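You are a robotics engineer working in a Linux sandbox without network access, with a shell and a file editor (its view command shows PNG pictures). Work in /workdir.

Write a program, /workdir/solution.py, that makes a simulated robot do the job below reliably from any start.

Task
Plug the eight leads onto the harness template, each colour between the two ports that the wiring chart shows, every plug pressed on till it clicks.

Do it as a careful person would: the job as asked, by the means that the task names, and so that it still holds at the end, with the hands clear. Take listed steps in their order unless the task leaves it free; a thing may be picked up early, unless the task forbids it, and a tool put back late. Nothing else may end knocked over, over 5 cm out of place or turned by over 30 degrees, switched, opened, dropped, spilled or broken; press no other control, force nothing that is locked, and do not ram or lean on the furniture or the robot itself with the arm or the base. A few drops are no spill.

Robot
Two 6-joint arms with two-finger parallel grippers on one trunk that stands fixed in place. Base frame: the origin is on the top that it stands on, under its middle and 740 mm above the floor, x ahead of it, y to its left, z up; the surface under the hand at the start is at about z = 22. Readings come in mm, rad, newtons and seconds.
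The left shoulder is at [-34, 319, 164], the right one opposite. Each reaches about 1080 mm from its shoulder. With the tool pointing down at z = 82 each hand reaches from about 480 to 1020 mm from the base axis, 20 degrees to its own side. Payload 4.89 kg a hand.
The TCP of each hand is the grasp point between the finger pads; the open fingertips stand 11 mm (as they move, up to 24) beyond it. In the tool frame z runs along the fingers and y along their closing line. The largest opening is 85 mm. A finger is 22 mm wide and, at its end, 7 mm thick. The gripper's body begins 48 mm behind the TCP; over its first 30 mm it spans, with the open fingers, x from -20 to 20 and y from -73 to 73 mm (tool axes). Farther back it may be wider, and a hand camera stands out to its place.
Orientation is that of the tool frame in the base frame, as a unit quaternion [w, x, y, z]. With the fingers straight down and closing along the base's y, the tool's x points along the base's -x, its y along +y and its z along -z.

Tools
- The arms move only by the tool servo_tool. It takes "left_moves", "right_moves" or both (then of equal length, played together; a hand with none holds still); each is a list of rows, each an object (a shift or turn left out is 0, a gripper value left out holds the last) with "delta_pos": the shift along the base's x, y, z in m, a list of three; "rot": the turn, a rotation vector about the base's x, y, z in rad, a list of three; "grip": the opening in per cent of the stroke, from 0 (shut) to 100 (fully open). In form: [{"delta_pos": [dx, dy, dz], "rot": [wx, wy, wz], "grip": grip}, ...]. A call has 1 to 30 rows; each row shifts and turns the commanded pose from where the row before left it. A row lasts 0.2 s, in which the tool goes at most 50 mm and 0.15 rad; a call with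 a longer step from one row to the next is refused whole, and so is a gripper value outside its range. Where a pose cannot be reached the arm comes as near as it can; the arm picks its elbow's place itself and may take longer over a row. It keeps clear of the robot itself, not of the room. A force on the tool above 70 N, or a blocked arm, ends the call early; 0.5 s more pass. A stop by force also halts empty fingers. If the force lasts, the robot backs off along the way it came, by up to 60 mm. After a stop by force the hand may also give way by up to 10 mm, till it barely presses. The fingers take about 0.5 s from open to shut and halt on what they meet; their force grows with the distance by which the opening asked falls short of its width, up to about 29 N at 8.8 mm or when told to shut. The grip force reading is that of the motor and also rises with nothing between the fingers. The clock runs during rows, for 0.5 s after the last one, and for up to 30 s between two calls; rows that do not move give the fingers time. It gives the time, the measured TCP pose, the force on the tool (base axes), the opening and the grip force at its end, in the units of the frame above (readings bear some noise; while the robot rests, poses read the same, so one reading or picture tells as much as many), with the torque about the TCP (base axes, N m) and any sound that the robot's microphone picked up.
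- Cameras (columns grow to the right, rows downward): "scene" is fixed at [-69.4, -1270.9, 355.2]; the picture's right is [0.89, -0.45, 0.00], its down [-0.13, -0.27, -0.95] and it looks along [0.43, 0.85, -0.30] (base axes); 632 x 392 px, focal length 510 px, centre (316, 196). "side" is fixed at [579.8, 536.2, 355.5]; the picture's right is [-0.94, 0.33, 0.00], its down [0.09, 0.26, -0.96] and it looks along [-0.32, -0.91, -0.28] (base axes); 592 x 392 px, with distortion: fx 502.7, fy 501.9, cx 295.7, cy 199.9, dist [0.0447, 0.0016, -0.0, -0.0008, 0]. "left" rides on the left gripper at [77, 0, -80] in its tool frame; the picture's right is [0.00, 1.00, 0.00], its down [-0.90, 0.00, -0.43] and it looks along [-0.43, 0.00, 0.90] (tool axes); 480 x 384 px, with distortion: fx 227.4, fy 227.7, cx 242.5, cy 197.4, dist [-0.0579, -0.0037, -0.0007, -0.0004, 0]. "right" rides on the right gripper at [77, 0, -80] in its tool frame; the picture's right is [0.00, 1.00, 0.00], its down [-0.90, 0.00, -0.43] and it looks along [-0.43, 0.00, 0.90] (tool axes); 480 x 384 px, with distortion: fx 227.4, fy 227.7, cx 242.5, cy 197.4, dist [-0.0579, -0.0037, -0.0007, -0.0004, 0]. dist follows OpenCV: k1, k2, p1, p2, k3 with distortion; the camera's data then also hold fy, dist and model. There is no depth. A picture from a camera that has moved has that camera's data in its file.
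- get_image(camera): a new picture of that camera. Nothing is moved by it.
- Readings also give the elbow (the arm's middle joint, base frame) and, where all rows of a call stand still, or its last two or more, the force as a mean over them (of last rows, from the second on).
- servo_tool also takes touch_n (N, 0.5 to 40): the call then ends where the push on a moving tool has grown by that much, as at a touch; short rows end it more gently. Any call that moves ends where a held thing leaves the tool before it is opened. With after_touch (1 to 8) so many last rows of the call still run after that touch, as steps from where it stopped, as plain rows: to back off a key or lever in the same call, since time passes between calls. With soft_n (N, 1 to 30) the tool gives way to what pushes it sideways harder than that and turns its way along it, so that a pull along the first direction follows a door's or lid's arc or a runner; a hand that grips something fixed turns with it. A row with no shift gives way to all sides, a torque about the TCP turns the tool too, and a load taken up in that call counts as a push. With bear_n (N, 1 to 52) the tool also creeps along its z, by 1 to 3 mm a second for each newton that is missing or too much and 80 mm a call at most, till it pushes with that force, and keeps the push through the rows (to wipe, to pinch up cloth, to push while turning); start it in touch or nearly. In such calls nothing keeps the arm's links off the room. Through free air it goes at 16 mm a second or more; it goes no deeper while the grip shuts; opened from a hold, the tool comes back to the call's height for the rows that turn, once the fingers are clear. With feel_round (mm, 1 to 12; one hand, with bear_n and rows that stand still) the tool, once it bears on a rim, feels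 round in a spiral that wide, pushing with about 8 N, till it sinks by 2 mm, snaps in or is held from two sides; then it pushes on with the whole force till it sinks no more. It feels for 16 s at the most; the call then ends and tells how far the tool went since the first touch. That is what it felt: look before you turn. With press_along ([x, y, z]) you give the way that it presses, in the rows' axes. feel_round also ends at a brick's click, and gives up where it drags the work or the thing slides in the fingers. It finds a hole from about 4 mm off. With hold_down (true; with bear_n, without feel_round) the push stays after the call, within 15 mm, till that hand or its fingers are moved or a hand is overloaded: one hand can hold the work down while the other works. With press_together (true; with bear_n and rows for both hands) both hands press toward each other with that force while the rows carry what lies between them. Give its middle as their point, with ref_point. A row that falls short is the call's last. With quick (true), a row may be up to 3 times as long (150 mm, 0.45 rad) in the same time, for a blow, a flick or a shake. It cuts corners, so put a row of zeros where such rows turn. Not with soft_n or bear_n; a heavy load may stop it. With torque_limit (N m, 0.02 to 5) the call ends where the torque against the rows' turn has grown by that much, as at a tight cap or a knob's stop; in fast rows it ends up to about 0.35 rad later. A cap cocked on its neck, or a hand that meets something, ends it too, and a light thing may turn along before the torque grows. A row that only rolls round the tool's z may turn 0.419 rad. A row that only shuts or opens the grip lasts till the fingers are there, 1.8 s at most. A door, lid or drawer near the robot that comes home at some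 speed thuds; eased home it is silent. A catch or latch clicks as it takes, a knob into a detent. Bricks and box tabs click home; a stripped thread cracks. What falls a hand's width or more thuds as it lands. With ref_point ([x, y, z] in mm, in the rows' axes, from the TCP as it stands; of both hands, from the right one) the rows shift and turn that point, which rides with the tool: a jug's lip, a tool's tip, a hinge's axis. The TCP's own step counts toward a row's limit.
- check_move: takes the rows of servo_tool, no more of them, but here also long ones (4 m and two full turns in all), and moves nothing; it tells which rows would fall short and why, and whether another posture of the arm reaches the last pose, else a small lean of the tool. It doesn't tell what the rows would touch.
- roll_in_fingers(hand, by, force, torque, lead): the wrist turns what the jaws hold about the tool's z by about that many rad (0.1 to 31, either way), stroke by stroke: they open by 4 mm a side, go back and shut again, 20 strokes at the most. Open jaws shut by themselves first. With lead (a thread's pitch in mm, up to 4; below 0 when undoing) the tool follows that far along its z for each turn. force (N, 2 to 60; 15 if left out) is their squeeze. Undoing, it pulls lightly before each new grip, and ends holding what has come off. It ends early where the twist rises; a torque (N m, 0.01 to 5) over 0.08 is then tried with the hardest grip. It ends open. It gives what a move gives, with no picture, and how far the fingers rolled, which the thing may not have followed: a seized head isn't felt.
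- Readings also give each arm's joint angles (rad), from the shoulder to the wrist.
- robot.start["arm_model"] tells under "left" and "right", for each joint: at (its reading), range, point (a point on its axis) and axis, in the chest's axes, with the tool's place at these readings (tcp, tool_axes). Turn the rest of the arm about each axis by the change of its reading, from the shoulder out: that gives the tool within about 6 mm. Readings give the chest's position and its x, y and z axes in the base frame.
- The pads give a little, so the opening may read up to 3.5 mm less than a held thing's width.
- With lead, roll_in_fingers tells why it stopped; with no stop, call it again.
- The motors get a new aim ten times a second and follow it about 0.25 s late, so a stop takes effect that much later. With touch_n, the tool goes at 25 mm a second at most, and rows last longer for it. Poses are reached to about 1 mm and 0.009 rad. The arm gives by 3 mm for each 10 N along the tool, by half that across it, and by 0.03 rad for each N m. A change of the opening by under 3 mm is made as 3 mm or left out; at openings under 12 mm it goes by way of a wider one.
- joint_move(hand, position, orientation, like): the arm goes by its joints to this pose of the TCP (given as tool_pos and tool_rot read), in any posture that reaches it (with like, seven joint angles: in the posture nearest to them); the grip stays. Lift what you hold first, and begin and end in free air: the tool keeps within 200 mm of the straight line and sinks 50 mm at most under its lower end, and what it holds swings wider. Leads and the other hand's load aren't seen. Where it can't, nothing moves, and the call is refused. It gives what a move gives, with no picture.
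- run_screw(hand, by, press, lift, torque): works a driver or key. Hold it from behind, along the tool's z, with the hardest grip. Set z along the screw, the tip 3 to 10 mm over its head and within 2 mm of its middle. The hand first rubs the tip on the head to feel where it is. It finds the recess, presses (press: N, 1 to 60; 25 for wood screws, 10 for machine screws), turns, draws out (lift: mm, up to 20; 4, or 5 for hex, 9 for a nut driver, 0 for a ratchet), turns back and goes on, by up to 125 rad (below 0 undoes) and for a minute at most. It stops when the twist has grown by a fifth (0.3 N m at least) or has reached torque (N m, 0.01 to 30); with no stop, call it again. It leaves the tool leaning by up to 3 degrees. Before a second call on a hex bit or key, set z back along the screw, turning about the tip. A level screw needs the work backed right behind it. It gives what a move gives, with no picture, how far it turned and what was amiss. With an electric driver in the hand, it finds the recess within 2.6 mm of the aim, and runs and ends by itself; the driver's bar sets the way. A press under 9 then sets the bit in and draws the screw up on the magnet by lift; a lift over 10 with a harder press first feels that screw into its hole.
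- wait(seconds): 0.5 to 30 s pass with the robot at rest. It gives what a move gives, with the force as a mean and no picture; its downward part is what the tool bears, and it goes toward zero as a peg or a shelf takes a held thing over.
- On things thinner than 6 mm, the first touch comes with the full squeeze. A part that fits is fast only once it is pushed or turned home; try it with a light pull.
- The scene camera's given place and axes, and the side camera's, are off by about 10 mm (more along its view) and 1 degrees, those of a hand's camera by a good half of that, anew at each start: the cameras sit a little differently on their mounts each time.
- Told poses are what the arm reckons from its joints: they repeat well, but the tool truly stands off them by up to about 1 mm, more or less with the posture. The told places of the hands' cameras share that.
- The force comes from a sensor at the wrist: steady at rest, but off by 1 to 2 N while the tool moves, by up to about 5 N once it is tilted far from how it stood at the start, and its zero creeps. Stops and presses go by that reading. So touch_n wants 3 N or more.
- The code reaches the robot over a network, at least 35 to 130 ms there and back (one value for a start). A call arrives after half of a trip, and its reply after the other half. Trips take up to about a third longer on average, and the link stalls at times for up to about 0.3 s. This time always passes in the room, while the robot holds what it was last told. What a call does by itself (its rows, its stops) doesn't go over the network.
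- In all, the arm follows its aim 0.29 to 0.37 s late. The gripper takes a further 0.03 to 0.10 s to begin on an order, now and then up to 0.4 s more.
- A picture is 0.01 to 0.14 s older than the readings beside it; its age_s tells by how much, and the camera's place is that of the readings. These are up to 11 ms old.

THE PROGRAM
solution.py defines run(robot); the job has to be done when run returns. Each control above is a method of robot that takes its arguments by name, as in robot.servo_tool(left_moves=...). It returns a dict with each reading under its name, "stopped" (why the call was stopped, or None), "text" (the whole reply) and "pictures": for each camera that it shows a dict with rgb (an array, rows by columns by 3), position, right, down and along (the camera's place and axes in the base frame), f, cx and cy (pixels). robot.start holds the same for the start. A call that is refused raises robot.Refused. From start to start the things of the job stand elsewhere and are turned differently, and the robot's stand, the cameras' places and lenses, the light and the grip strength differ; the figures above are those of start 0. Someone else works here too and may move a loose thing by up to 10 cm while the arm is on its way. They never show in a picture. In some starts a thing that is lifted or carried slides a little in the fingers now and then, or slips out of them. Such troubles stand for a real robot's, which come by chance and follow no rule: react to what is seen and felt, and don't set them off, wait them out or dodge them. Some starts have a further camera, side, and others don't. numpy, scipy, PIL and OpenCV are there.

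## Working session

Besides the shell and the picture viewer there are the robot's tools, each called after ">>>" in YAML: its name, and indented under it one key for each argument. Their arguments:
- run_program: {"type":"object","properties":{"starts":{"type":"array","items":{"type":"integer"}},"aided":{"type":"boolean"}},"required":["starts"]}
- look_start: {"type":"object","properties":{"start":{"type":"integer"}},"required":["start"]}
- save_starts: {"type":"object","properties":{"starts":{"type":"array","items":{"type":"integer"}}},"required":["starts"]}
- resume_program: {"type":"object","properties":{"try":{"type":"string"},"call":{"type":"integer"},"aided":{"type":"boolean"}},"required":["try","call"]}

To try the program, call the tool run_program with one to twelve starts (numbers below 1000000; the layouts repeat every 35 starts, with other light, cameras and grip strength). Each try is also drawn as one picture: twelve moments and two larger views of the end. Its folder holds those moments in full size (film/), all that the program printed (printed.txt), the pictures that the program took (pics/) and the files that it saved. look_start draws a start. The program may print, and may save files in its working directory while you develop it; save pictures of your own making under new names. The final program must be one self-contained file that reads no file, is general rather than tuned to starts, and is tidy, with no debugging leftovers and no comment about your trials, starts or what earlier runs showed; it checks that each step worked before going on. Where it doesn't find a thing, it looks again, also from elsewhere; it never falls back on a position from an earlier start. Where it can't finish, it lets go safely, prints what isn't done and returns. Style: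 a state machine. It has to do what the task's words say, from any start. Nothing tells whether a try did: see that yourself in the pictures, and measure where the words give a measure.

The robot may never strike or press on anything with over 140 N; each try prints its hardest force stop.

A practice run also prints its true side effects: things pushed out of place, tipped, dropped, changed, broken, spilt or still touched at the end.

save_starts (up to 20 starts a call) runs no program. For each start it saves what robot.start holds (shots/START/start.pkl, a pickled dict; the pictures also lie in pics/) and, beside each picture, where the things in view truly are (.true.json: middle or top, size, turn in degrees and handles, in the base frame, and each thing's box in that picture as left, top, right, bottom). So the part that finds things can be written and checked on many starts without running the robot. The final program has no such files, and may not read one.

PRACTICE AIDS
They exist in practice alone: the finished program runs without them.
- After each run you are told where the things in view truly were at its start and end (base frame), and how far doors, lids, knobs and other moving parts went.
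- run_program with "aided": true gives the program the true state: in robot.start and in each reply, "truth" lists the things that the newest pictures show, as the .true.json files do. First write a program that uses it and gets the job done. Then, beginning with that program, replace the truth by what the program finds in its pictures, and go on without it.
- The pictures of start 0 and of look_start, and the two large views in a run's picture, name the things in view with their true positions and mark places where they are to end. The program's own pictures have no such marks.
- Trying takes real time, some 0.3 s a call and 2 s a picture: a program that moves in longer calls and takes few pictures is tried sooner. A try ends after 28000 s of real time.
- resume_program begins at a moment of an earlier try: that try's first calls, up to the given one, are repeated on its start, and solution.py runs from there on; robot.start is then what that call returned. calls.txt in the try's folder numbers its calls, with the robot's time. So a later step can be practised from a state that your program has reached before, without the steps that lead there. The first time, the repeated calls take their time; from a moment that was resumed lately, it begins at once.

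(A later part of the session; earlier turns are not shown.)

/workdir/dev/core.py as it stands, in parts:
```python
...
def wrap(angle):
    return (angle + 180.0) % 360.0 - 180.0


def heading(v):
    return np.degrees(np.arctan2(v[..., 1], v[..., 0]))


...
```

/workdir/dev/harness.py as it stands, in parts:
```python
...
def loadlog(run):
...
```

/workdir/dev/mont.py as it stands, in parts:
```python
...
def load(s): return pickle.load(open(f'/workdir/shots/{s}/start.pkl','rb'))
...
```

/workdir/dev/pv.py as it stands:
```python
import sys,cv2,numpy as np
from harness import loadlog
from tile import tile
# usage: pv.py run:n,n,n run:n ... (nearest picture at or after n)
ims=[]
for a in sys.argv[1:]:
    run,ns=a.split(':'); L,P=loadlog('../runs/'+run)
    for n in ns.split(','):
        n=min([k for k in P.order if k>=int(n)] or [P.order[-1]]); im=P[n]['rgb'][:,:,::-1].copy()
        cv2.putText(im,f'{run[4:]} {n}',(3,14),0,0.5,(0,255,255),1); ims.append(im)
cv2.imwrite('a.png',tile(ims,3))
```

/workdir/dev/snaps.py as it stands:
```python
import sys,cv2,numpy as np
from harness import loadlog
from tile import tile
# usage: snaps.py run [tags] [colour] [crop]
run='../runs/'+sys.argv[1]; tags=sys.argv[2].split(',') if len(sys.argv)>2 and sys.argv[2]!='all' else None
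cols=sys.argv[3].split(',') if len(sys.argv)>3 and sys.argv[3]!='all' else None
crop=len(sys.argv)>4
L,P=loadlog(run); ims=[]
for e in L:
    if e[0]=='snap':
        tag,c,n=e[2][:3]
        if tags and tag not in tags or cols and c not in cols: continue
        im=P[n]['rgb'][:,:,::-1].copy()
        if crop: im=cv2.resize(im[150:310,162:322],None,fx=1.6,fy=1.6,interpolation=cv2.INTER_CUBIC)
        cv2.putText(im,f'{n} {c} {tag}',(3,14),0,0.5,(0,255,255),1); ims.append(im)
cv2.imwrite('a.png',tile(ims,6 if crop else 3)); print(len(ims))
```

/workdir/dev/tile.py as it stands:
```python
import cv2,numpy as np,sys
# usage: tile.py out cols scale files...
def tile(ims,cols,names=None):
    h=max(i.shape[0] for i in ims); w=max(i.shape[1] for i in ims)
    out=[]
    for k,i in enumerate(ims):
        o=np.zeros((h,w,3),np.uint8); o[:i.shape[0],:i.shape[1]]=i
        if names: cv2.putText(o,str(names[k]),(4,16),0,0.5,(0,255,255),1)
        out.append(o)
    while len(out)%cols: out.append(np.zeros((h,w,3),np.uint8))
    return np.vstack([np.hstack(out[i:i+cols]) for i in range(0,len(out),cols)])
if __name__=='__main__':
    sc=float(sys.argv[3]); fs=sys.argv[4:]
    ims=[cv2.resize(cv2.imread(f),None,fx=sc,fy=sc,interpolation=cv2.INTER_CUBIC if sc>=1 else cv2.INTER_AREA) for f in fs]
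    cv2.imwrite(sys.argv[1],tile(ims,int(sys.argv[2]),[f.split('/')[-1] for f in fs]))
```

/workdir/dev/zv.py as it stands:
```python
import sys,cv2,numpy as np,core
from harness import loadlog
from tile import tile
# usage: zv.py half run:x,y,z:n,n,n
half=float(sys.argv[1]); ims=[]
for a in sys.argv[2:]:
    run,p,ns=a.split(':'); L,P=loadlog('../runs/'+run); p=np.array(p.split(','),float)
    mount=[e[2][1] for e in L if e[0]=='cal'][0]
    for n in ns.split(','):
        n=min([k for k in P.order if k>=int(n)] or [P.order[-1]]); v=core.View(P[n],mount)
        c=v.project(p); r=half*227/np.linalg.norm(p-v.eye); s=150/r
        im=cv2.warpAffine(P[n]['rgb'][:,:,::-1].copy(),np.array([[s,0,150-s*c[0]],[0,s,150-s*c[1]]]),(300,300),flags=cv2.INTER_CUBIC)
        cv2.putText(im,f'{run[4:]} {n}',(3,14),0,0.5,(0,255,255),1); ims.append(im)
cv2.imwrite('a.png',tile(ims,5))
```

View /workdir/dev/a.png

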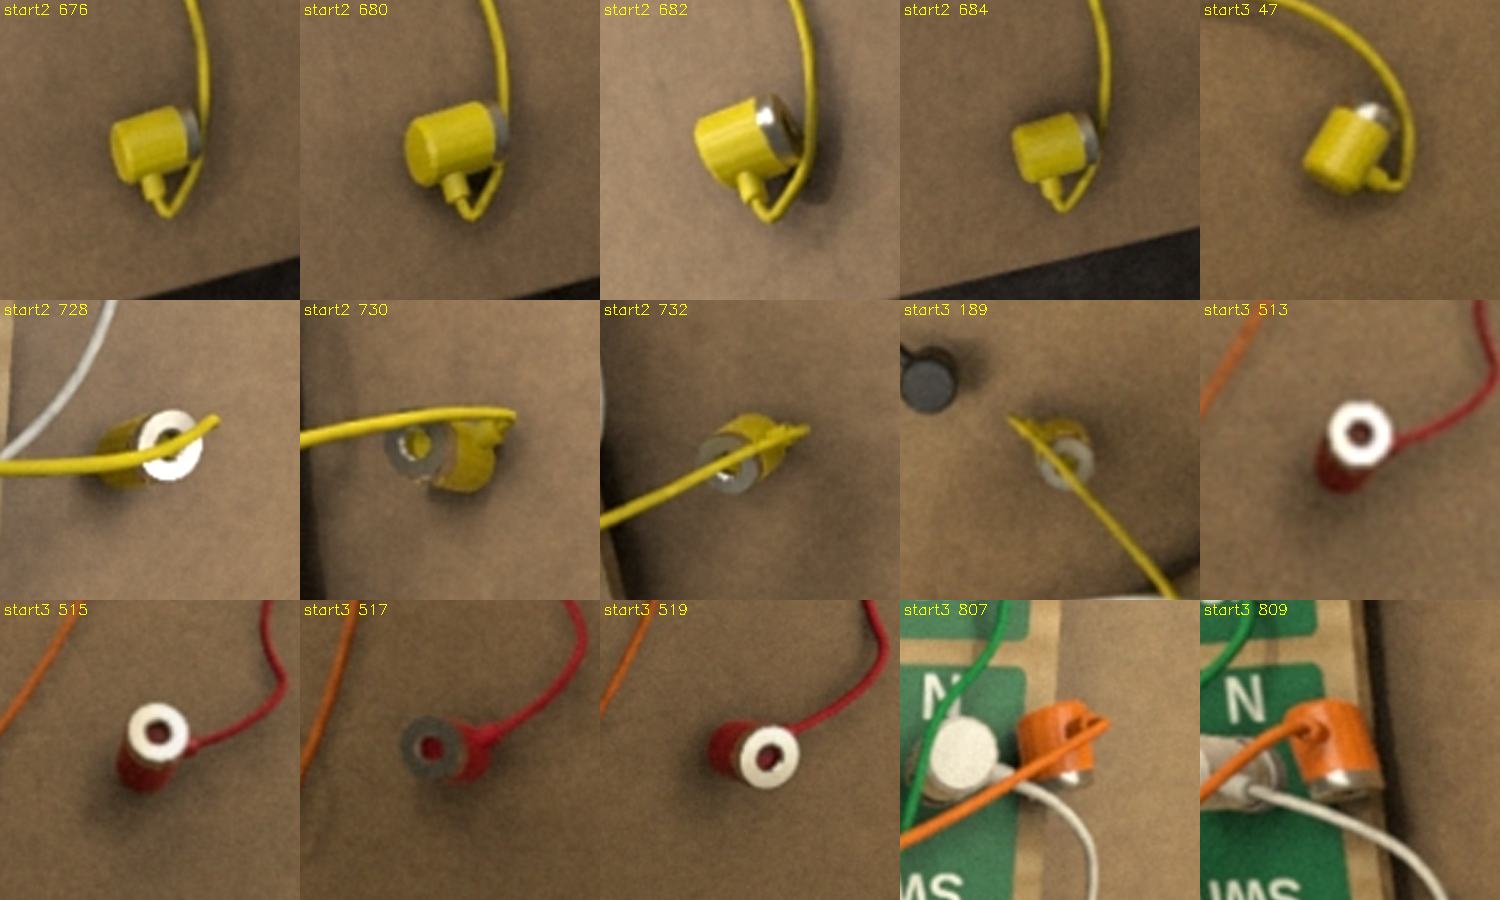

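```bash
cd /workdir/dev; python pv.py 015_start12:215,222,235,237 015_start0:474,488,560,569 015_start3:593,597,807; grep -n "plan blue" ../runs/015_start12/trace.txt | head -2 | cut -c1-200; sed -n 545,562p ../runs/015_start0/trace.txt | grep "^#" | cut -c1-200
```

```text
270:# plan blue grasp [ 310.2 -609.7    4.6   82.6   -0.2] op 30.0 beta -0.0 stub -0.0 cost 0.1 port switch b yaw 5.73 astray 0.0 cost 1.05 spot [498.6 -78.8   0. ]
328:# plan blue grasp [ 428.2 -183.     6.2  -79.1  -20. ] op 36.0 beta -20 stub 1.01 cost 4.2
# exam yellow [ 166.4 -780.    11. ] [ 168.  -779.7   11.7] t0 top173 stub41/0 m0.96 [(59, 0), (294, 90), (317, 91)]
# plan yellow grasp [ 168.  -779.7    4.7   40.6   -0.1] op 30.0 beta 0.0 stub 0.0 cost 0.1 port switch m yaw 17.71 astray -12.0 cost 1.03 spot [465.3 -88.4   0. ]
# == PICK yellow
# snap gripped 369
# == LAY_OUT yellow
# layout 1 6 40.0
# snap peeled 372
# !! LAY_OUT yellow the rows must be a list of 1 to 30 entries
# == RECOVER yellow
# snap trouble 374
```

View /workdir/dev/a.png

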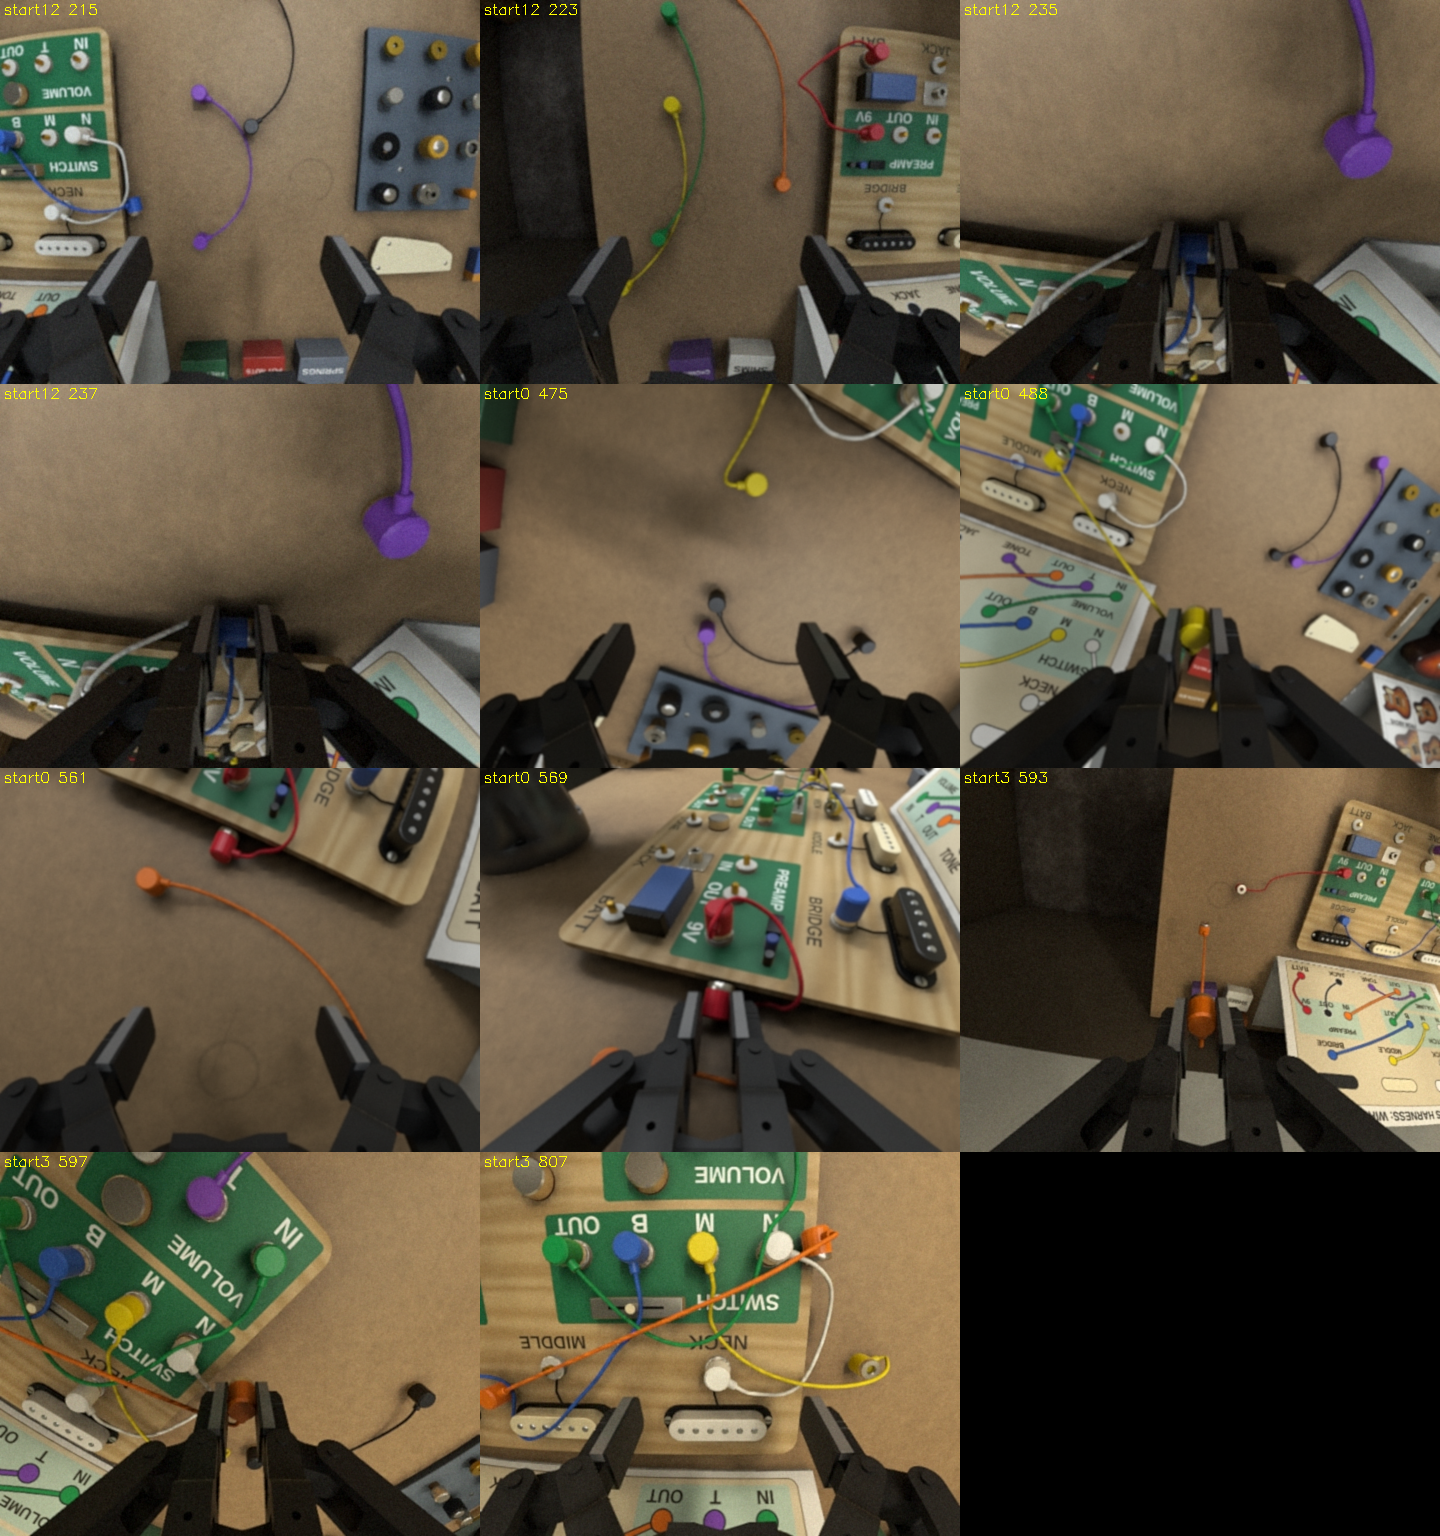

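```bash
cd /workdir/dev; python snaps.py 015_start12 gripped,peeled,hanging,dragged,hover,felt blue; sed -n 270,300p ../runs/015_start12/trace.txt | grep -v " pic" | cut -c1-150
```

```text
8
# plan blue grasp [ 310.2 -609.7    4.6   82.6   -0.2] op 30.0 beta -0.0 stub -0.0 cost 0.1 port switch b yaw 5.73 astray 0.0 cost 1.05 spot [498.6 -7
# == PICK blue
191 342.2 22  [309.1, -610.2, 65.1] F [0.33, 0.8, 0.62] M [-0.16, 0.01, -0.01] op 30.0 0.1  
192 344.5 8 {'touch_n': 6} [310.1, -609.6, 29.4] F [0.0, 1.6, 1.6] M [-0.15, 0.02, -0.01] op 30.0 0.2  
193 345.5 1  [310.1, -609.5, 29.7] F [-0.65, 1.86, 1.63] M [-0.1, 0.07, -0.03] op 16.0 35.0  
# snap gripped 194
195 347.9 2 {'touch_n': 7} [310.0, -615.2, 71.1] F [1.1, 1.0, 0.5] M [-0.15, 0.15, 0.0] op 16.0 34.8  
# == LAY_OUT blue
# layout 1 6 52.0
196 363.2 9 {'touch_n': 7} [446.1, -594.1, 405.9] F [0.3, 0.5, 0.0] M [-0.08, 0.04, -0.01] op 16.0 34.7  
# snap peeled 197
198 368.9 25  [494.4, -84.1, 406.0] F [0.33, 1.02, -0.26] M [-0.13, 0.06, 0.0] op 16.0 35.0  
# snap hanging 199
200 372.1 12  [494.9, -84.6, 328.3] F [-0.43, 0.51, -0.07] M [-0.06, -0.04, -0.01] op 16.0 35.0  
201 385.2 8 {'touch_n': 7} [351.0, -311.8, 184.7] F [0.1, 1.3, -0.4] M [-0.25, 0.06, 0.01] op 16.0 34.7  
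# snap dragged 202
203 388.9 15  [351.1, -312.0, 91.4] F [0.23, 1.13, -0.13] M [-0.11, 0.03, 0.0] op 16.0 34.9  
# == PLUG_IN blue
# snap hover 204
205 390.6 5 {'touch_n': 5} [351.5, -311.9, 68.3] F [-0.3, 1.3, -0.2] M [-0.2, 0.01, 0.01] op 16.0 35.3  
206 397.1 3 {'bear_n': 20.939999999999998, 'feel_round': 4, 'press_along': [0, 0, -1]} [351.9, -312.9, 56.8] F [1.45, -0.32, 7.99] M [-0.09, 0.04, -0.
# felt [ 0.8 -1.1  1. ] heard: snap
# snap felt 207
208 398.2 1  [351.9, -312.9, 56.7] F [0.4, 0.54, 1.07] M [-0.06, 0.05, 0.01] op 25.8 0.0  
209 399.4 3  [351.6, -312.9, 89.1] F [0.4, 1.2, 0.3] M [-0.18, 0.07, -0.02] op 25.8 0.1  
```

View /workdir/dev/a.png

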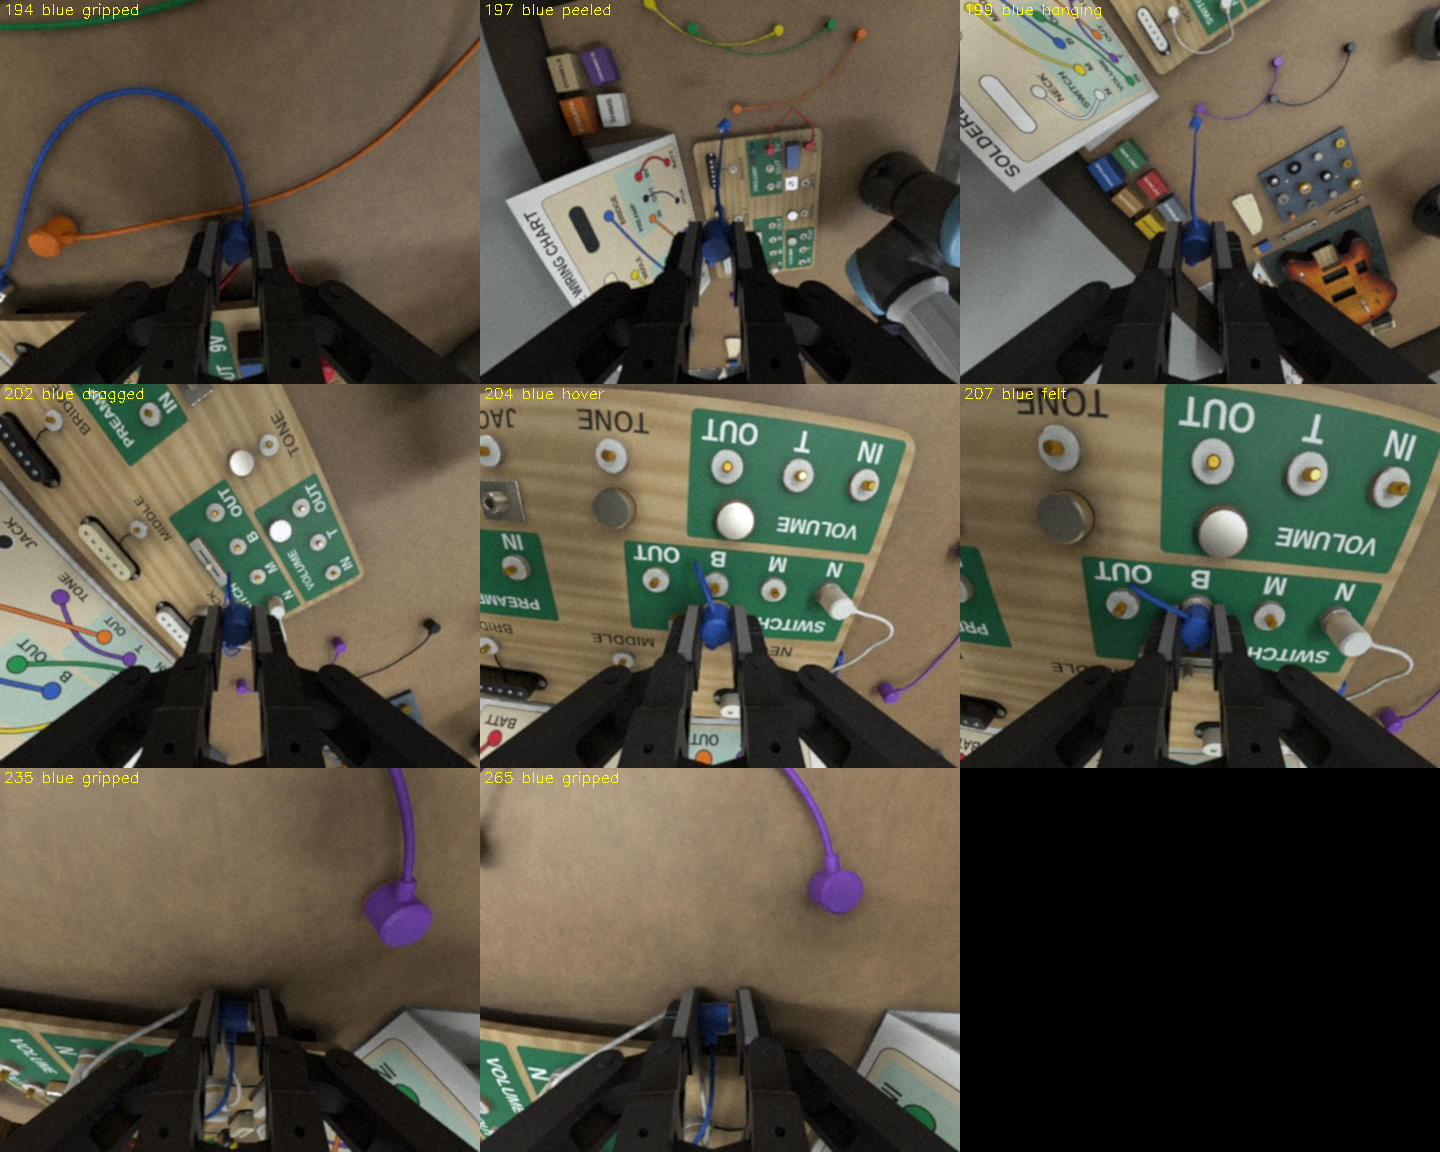

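```bash
cd /workdir/dev; sed -n 258,270p ../runs/015_start12/trace.txt | grep "^#" | cut -c1-200; python zv.py 35 015_start12:310,-610,10:183,185,187,189; cat > st2.py <<'E'
import sys,glob,numpy as np,pickle,core
from core import wrap,heading
np.set_printoptions(suppress=True,precision=1,linewidth=200)
n=0
for run in sorted(glob.glob(f'../runs/{sys.argv[1]}_start*/log.pkl')):
    L=pickle.load(open(run,'rb')); T={e[1]:e[3] for e in L if e[0]=='pic'}
    for e in L:
        if e[0]=='exam' and e[2][3] is not None:
            c,p,pics,f=e[2]; ts=[t for k in pics for t in T[k] or [] if t['name']==c+' plug' and np.linalg.norm(np.array(t['centre'])-f.middle)<15]
            if ts:
                t=ts[-1]; n+=1; d=f.middle-t['centre']
                if abs(t['tilt']-f.tilt)>12 or (f.tilt<30 and abs(wrap(t['yaw']-heading(f.stub)))>15) or np.hypot(*d[:2])>3.5: print(run[8:-8],c,pics,f.middle,round(f.tilt),round(heading(f.stub)),round(f.match,2),'truth',t['centre'],t['tilt'],t['yaw'])
print(n)
E
python st2.py 015
```

```text
# options blue+1:1.5 black-1:1.7 purple+1:2.4 green+1:3.4 orange+1:10.2 black+1:10.4
# == LOCATE blue
# whole 0.66
# exam blue [ 309.8 -610.5   11. ] [ 310.1 -609.7   11.6] t1 top-27 stub83/0 m0.60 [(541, 1), (663, 89), (667, 91)]
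# plan blue grasp [ 310.2 -609.7    4.6   82.6   -0.2] op 30.0 beta -0.0 stub -0.0 cost 0.1 port switch b yaw 5.73 astray 0.0 cost 1.05 spot [498.6 -78.8   0. ]
015_start0 blue [94, 96, 98] [ 454.2 -135.9    9.4] 92 164 0.73 truth [451.0, -139.0, 9.0] 91 162.0
015_start0 blue [108, 110, 112] [ 449.  -143.2    9.1] 93 -160 0.74 truth [447.0, -147.0, 8.0] 95 -164.0
015_start0 blue [126, 128, 130] [ 424.4 -106.    13.7] 1 -105 0.82 truth [424.0, -110.0, 11.0] 9 -106.0
015_start0 white [188, 190, 192] [365.6 -58.7   9.5] 89 -54 0.88 truth [366.0, -64.0, 10.0] 90 -56.0
015_start0 white [202, 204, 206] [342.6 -53.1   9.8] 90 -55 0.9 truth [343.0, -58.0, 9.0] 91 -55.0
015_start0 white [220, 222, 224] [366.4 -82.6  12.4] 1 -77 0.93 truth [367.0, -87.0, 10.0] 0 -77.0
015_start0 green [288, 290, 292] [444.7 -54.2  12.7] 1 -99 0.95 truth [444.0, -59.0, 10.0] 0 -99.0
015_start0 yellow [355, 357, 359] [ 363.7 -771.1    8.2] 91 -141 0.92 truth [362.0, -776.0, 8.0] 90 -143.0
015_start0 purple [611, 613, 615] [ 162.  -142.8    8.8] 91 -88 0.9 truth [164.0, -147.0, 9.0] 91 -89.0
015_start0 purple [629, 631, 633] [ 193.5 -117.5   12.4] 1 -104 0.93 truth [193.0, -122.0, 10.0] 0 -104.0
015_start0 yellow [666, 668, 670] [ 403.8 -112.3   13.2] 11 -25 0.86 truth [406.0, -115.0, 12.0] 17 -24.0
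015_start0 yellow [700, 702, 704] [383.6 -92.7  12. ] 1 -47 0.92 truth [385.0, -96.0, 11.0] 5 -44.0
015_start12 white [149, 151, 153] [289.5 -92.   12.3] 1 -80 0.9 truth [290.0, -96.0, 10.0] 0 -81.0
015_start12 blue [286, 288, 290] [ 468.3 -186.3    9.6] 90 -130 0.85 truth [468.0, -190.0, 11.0] 90 -132.0
015_start12 green [324, 326, 328] [ 386.1 -128.9   14.5] 23 -108 0.91 truth [385.0, -133.0, 13.0] 22 -109.0
015_start12 purple [617, 619, 621] [ 205.2 -123.6    9.2] 91 -85 0.89 truth [203.0, -127.0, 10.0] 87 -85.0
015_start12 purple [631, 633, 635] [ 197.7 -124.     8.9] 91 -100 0.91 truth [195.0, -128.0, 9.0] 90 -100.0
015_start12 purple [649, 651, 653] [ 235.5 -110.    12. ] 1 -121 0.93 truth [233.0, -114.0, 10.0] 0 -122.0
015_start12 yellow [730, 732, 734] [377.8 -64.6  11.4] 1 -81 0.95 truth [377.0, -68.0, 10.0] 0 -81.0
015_start13 white [109, 111, 113] [417.4 -63.3   9.3] 89 -149 0.88 truth [415.0, -66.0, 8.0] 90 -151.0
015_start13 white [123, 125, 127] [429.4 -70.7   9.4] 89 -158 0.87 truth [426.0, -73.0, 9.0] 90 -161.0
015_start13 white [141, 143, 145] [431.3 -92.2  12.3] 1 -173 0.92 truth [427.0, -93.0, 11.0] 6 -175.0
015_start13 yellow [261, 263, 265] [ 501.1 -806.9   11.8] 0 132 0.96 truth [498.0, -805.0, 10.0] 0 132.0
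015_start13 purple [569, 571, 573] [ 207.2 -116.3    8.8] 91 -100 0.92 truth [207.0, -120.0, 8.0] 90 -100.0
015_start13 purple [581, 583, 585] [ 206.7 -116.4    8.9] 90 -100 0.92 truth [207.0, -120.0, 8.0] 90 -100.0
015_start13 purple [593, 595, 597] [ 206.8 -116.4    9. ] 90 -100 0.92 truth [207.0, -120.0, 8.0] 90 -100.0
015_start13 green [678, 680, 682] [457.5 -74.1  12.1] 1 -175 0.94 truth [453.0, -74.0, 10.0] 0 -175.0
015_start13 blue [710, 712, 714] [ 558.4 -666.5   12.1] 1 135 0.89 truth [555.0, -665.0, 10.0] 0 135.0
015_start18 white [125, 127, 129] [304.8 -79.1   8.9] 90 -50 0.91 truth [304.0, -83.0, 8.0] 90 -51.0
015_start18 green [217, 219, 221] [ 523.4 -765.4   11.9] 1 134 0.95 truth [520.0, -763.0, 10.0] 0 134.0
015_start18 blue [343, 345, 347] [492.6 -94.4  12. ] 1 -129 0.91 truth [489.0, -96.0, 10.0] 0 -130.0
015_start18 yellow [363, 365, 367] [ 335.1 -783.4   11.4] 0 112 0.93 truth [332.0, -780.0, 10.0] 0 111.0
015_start18 purple [579, 581, 583] [ 195.7 -127.5    8.9] 90 -80 0.9 truth [193.0, -130.0, 10.0] 87 -81.0
015_start18 purple [593, 595, 597] [ 171.5 -133.     8.5] 90 -83 0.92 truth [168.0, -136.0, 9.0] 90 -83.0
015_start18 purple [607, 609, 611] [ 155.1 -136.5    8.7] 91 -82 0.91 truth [152.0, -140.0, 8.0] 90 -82.0
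015_start2 white [234, 236, 238] [448.4 -94.6   9.7] 90 -83 0.87 truth [448.0, -99.0, 11.0] 90 -89.0
015_start2 white [251, 253, 255] [456.1 -83.8   9.5] 90 -106 0.89 truth [454.0, -88.0, 9.0] 90 -107.0
015_start2 blue [337, 339, 341] [455.7 -74.9   8.9] 90 -131 0.83 truth [457.0, -79.0, 11.0] 89 -130.0
015_start2 blue [355, 357, 359] [419.2 -60.   12.3] 0 -57 0.91 truth [422.0, -64.0, 10.0] 0 -57.0
015_start2 purple [560, 562, 564] [ 200.4 -119.7    8.5] 90 -101 0.92 truth [202.0, -125.0, 8.0] 90 -102.0
015_start2 purple [578, 580, 582] [234.3 -91.7  13.9] 14 -109 0.9 truth [235.0, -97.0, 12.0] 17 -109.0
015_start2 green [644, 646, 648] [437.3 -53.8  12.1] 1 -92 0.94 truth [438.0, -59.0, 10.0] 0 -92.0
015_start2 yellow [680, 682, 684] [ 275.9 -805.6    8. ] 91 -79 0.75 truth [277.0, -809.0, 8.0] 90 -88.0
015_start3 yellow [163, 165, 167] [ 192.4 -813.2   11.7] 0 79 0.95 truth [191.0, -810.0, 10.0] 0 80.0
015_start3 blue [292, 294, 296] [487.6 -99.9  14. ] 22 -150 0.85 truth [484.0, -102.0, 13.0] 24 -151.0
015_start3 green [354, 356, 358] [438.6 -72.1  13.3] 7 -164 0.9 truth [435.0, -74.0, 11.0] 7 -164.0
015_start3 purple [417, 419, 421] [ 211.8 -125.6   12. ] 1 -117 0.93 truth [210.0, -129.0, 10.0] 0 -118.0
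94
```

View /workdir/dev/a.png

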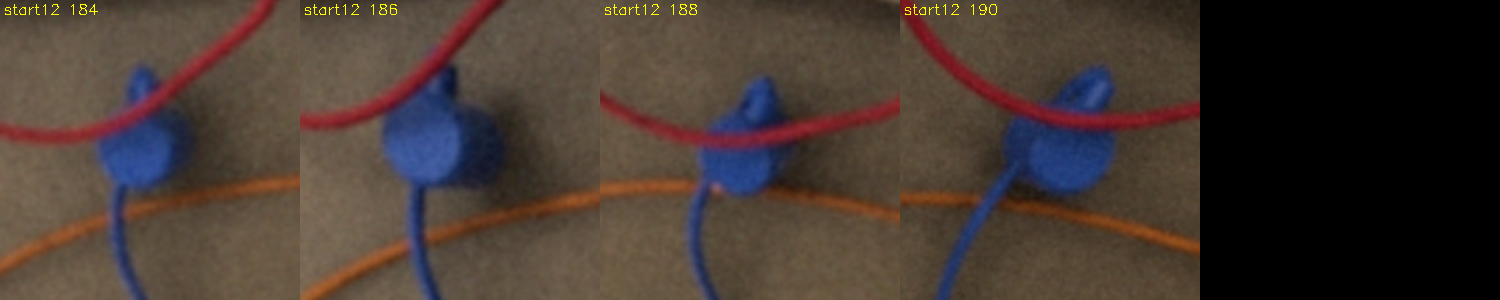

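```bash
cd /workdir/dev; cat > sn2.py <<'E'
import sys,cv2,numpy as np,glob
from harness import loadlog
from tile import tile
ims=[]
for run in sorted(glob.glob(f'../runs/{sys.argv[1]}_start*/log.pkl')):
    L,P=loadlog(run[:-8])
    for e in L:
        if e[0]=='snap' and e[2][0]==sys.argv[2]:
            tag,c,n=e[2][:3]; im=P[n]['rgb'][:,:,::-1]
            im=im[40:290,177:307].copy() if tag!='dragged' else im[60:384,160:324].copy()
            cv2.putText(im,f'{run[17:-8]}/{n}',(3,14),0,0.5,(0,255,255),1); ims.append(im)
cv2.imwrite('a.png',tile(ims,13)); print(len(ims))
E
python sn2.py 015 hanging
```

```text
47
```

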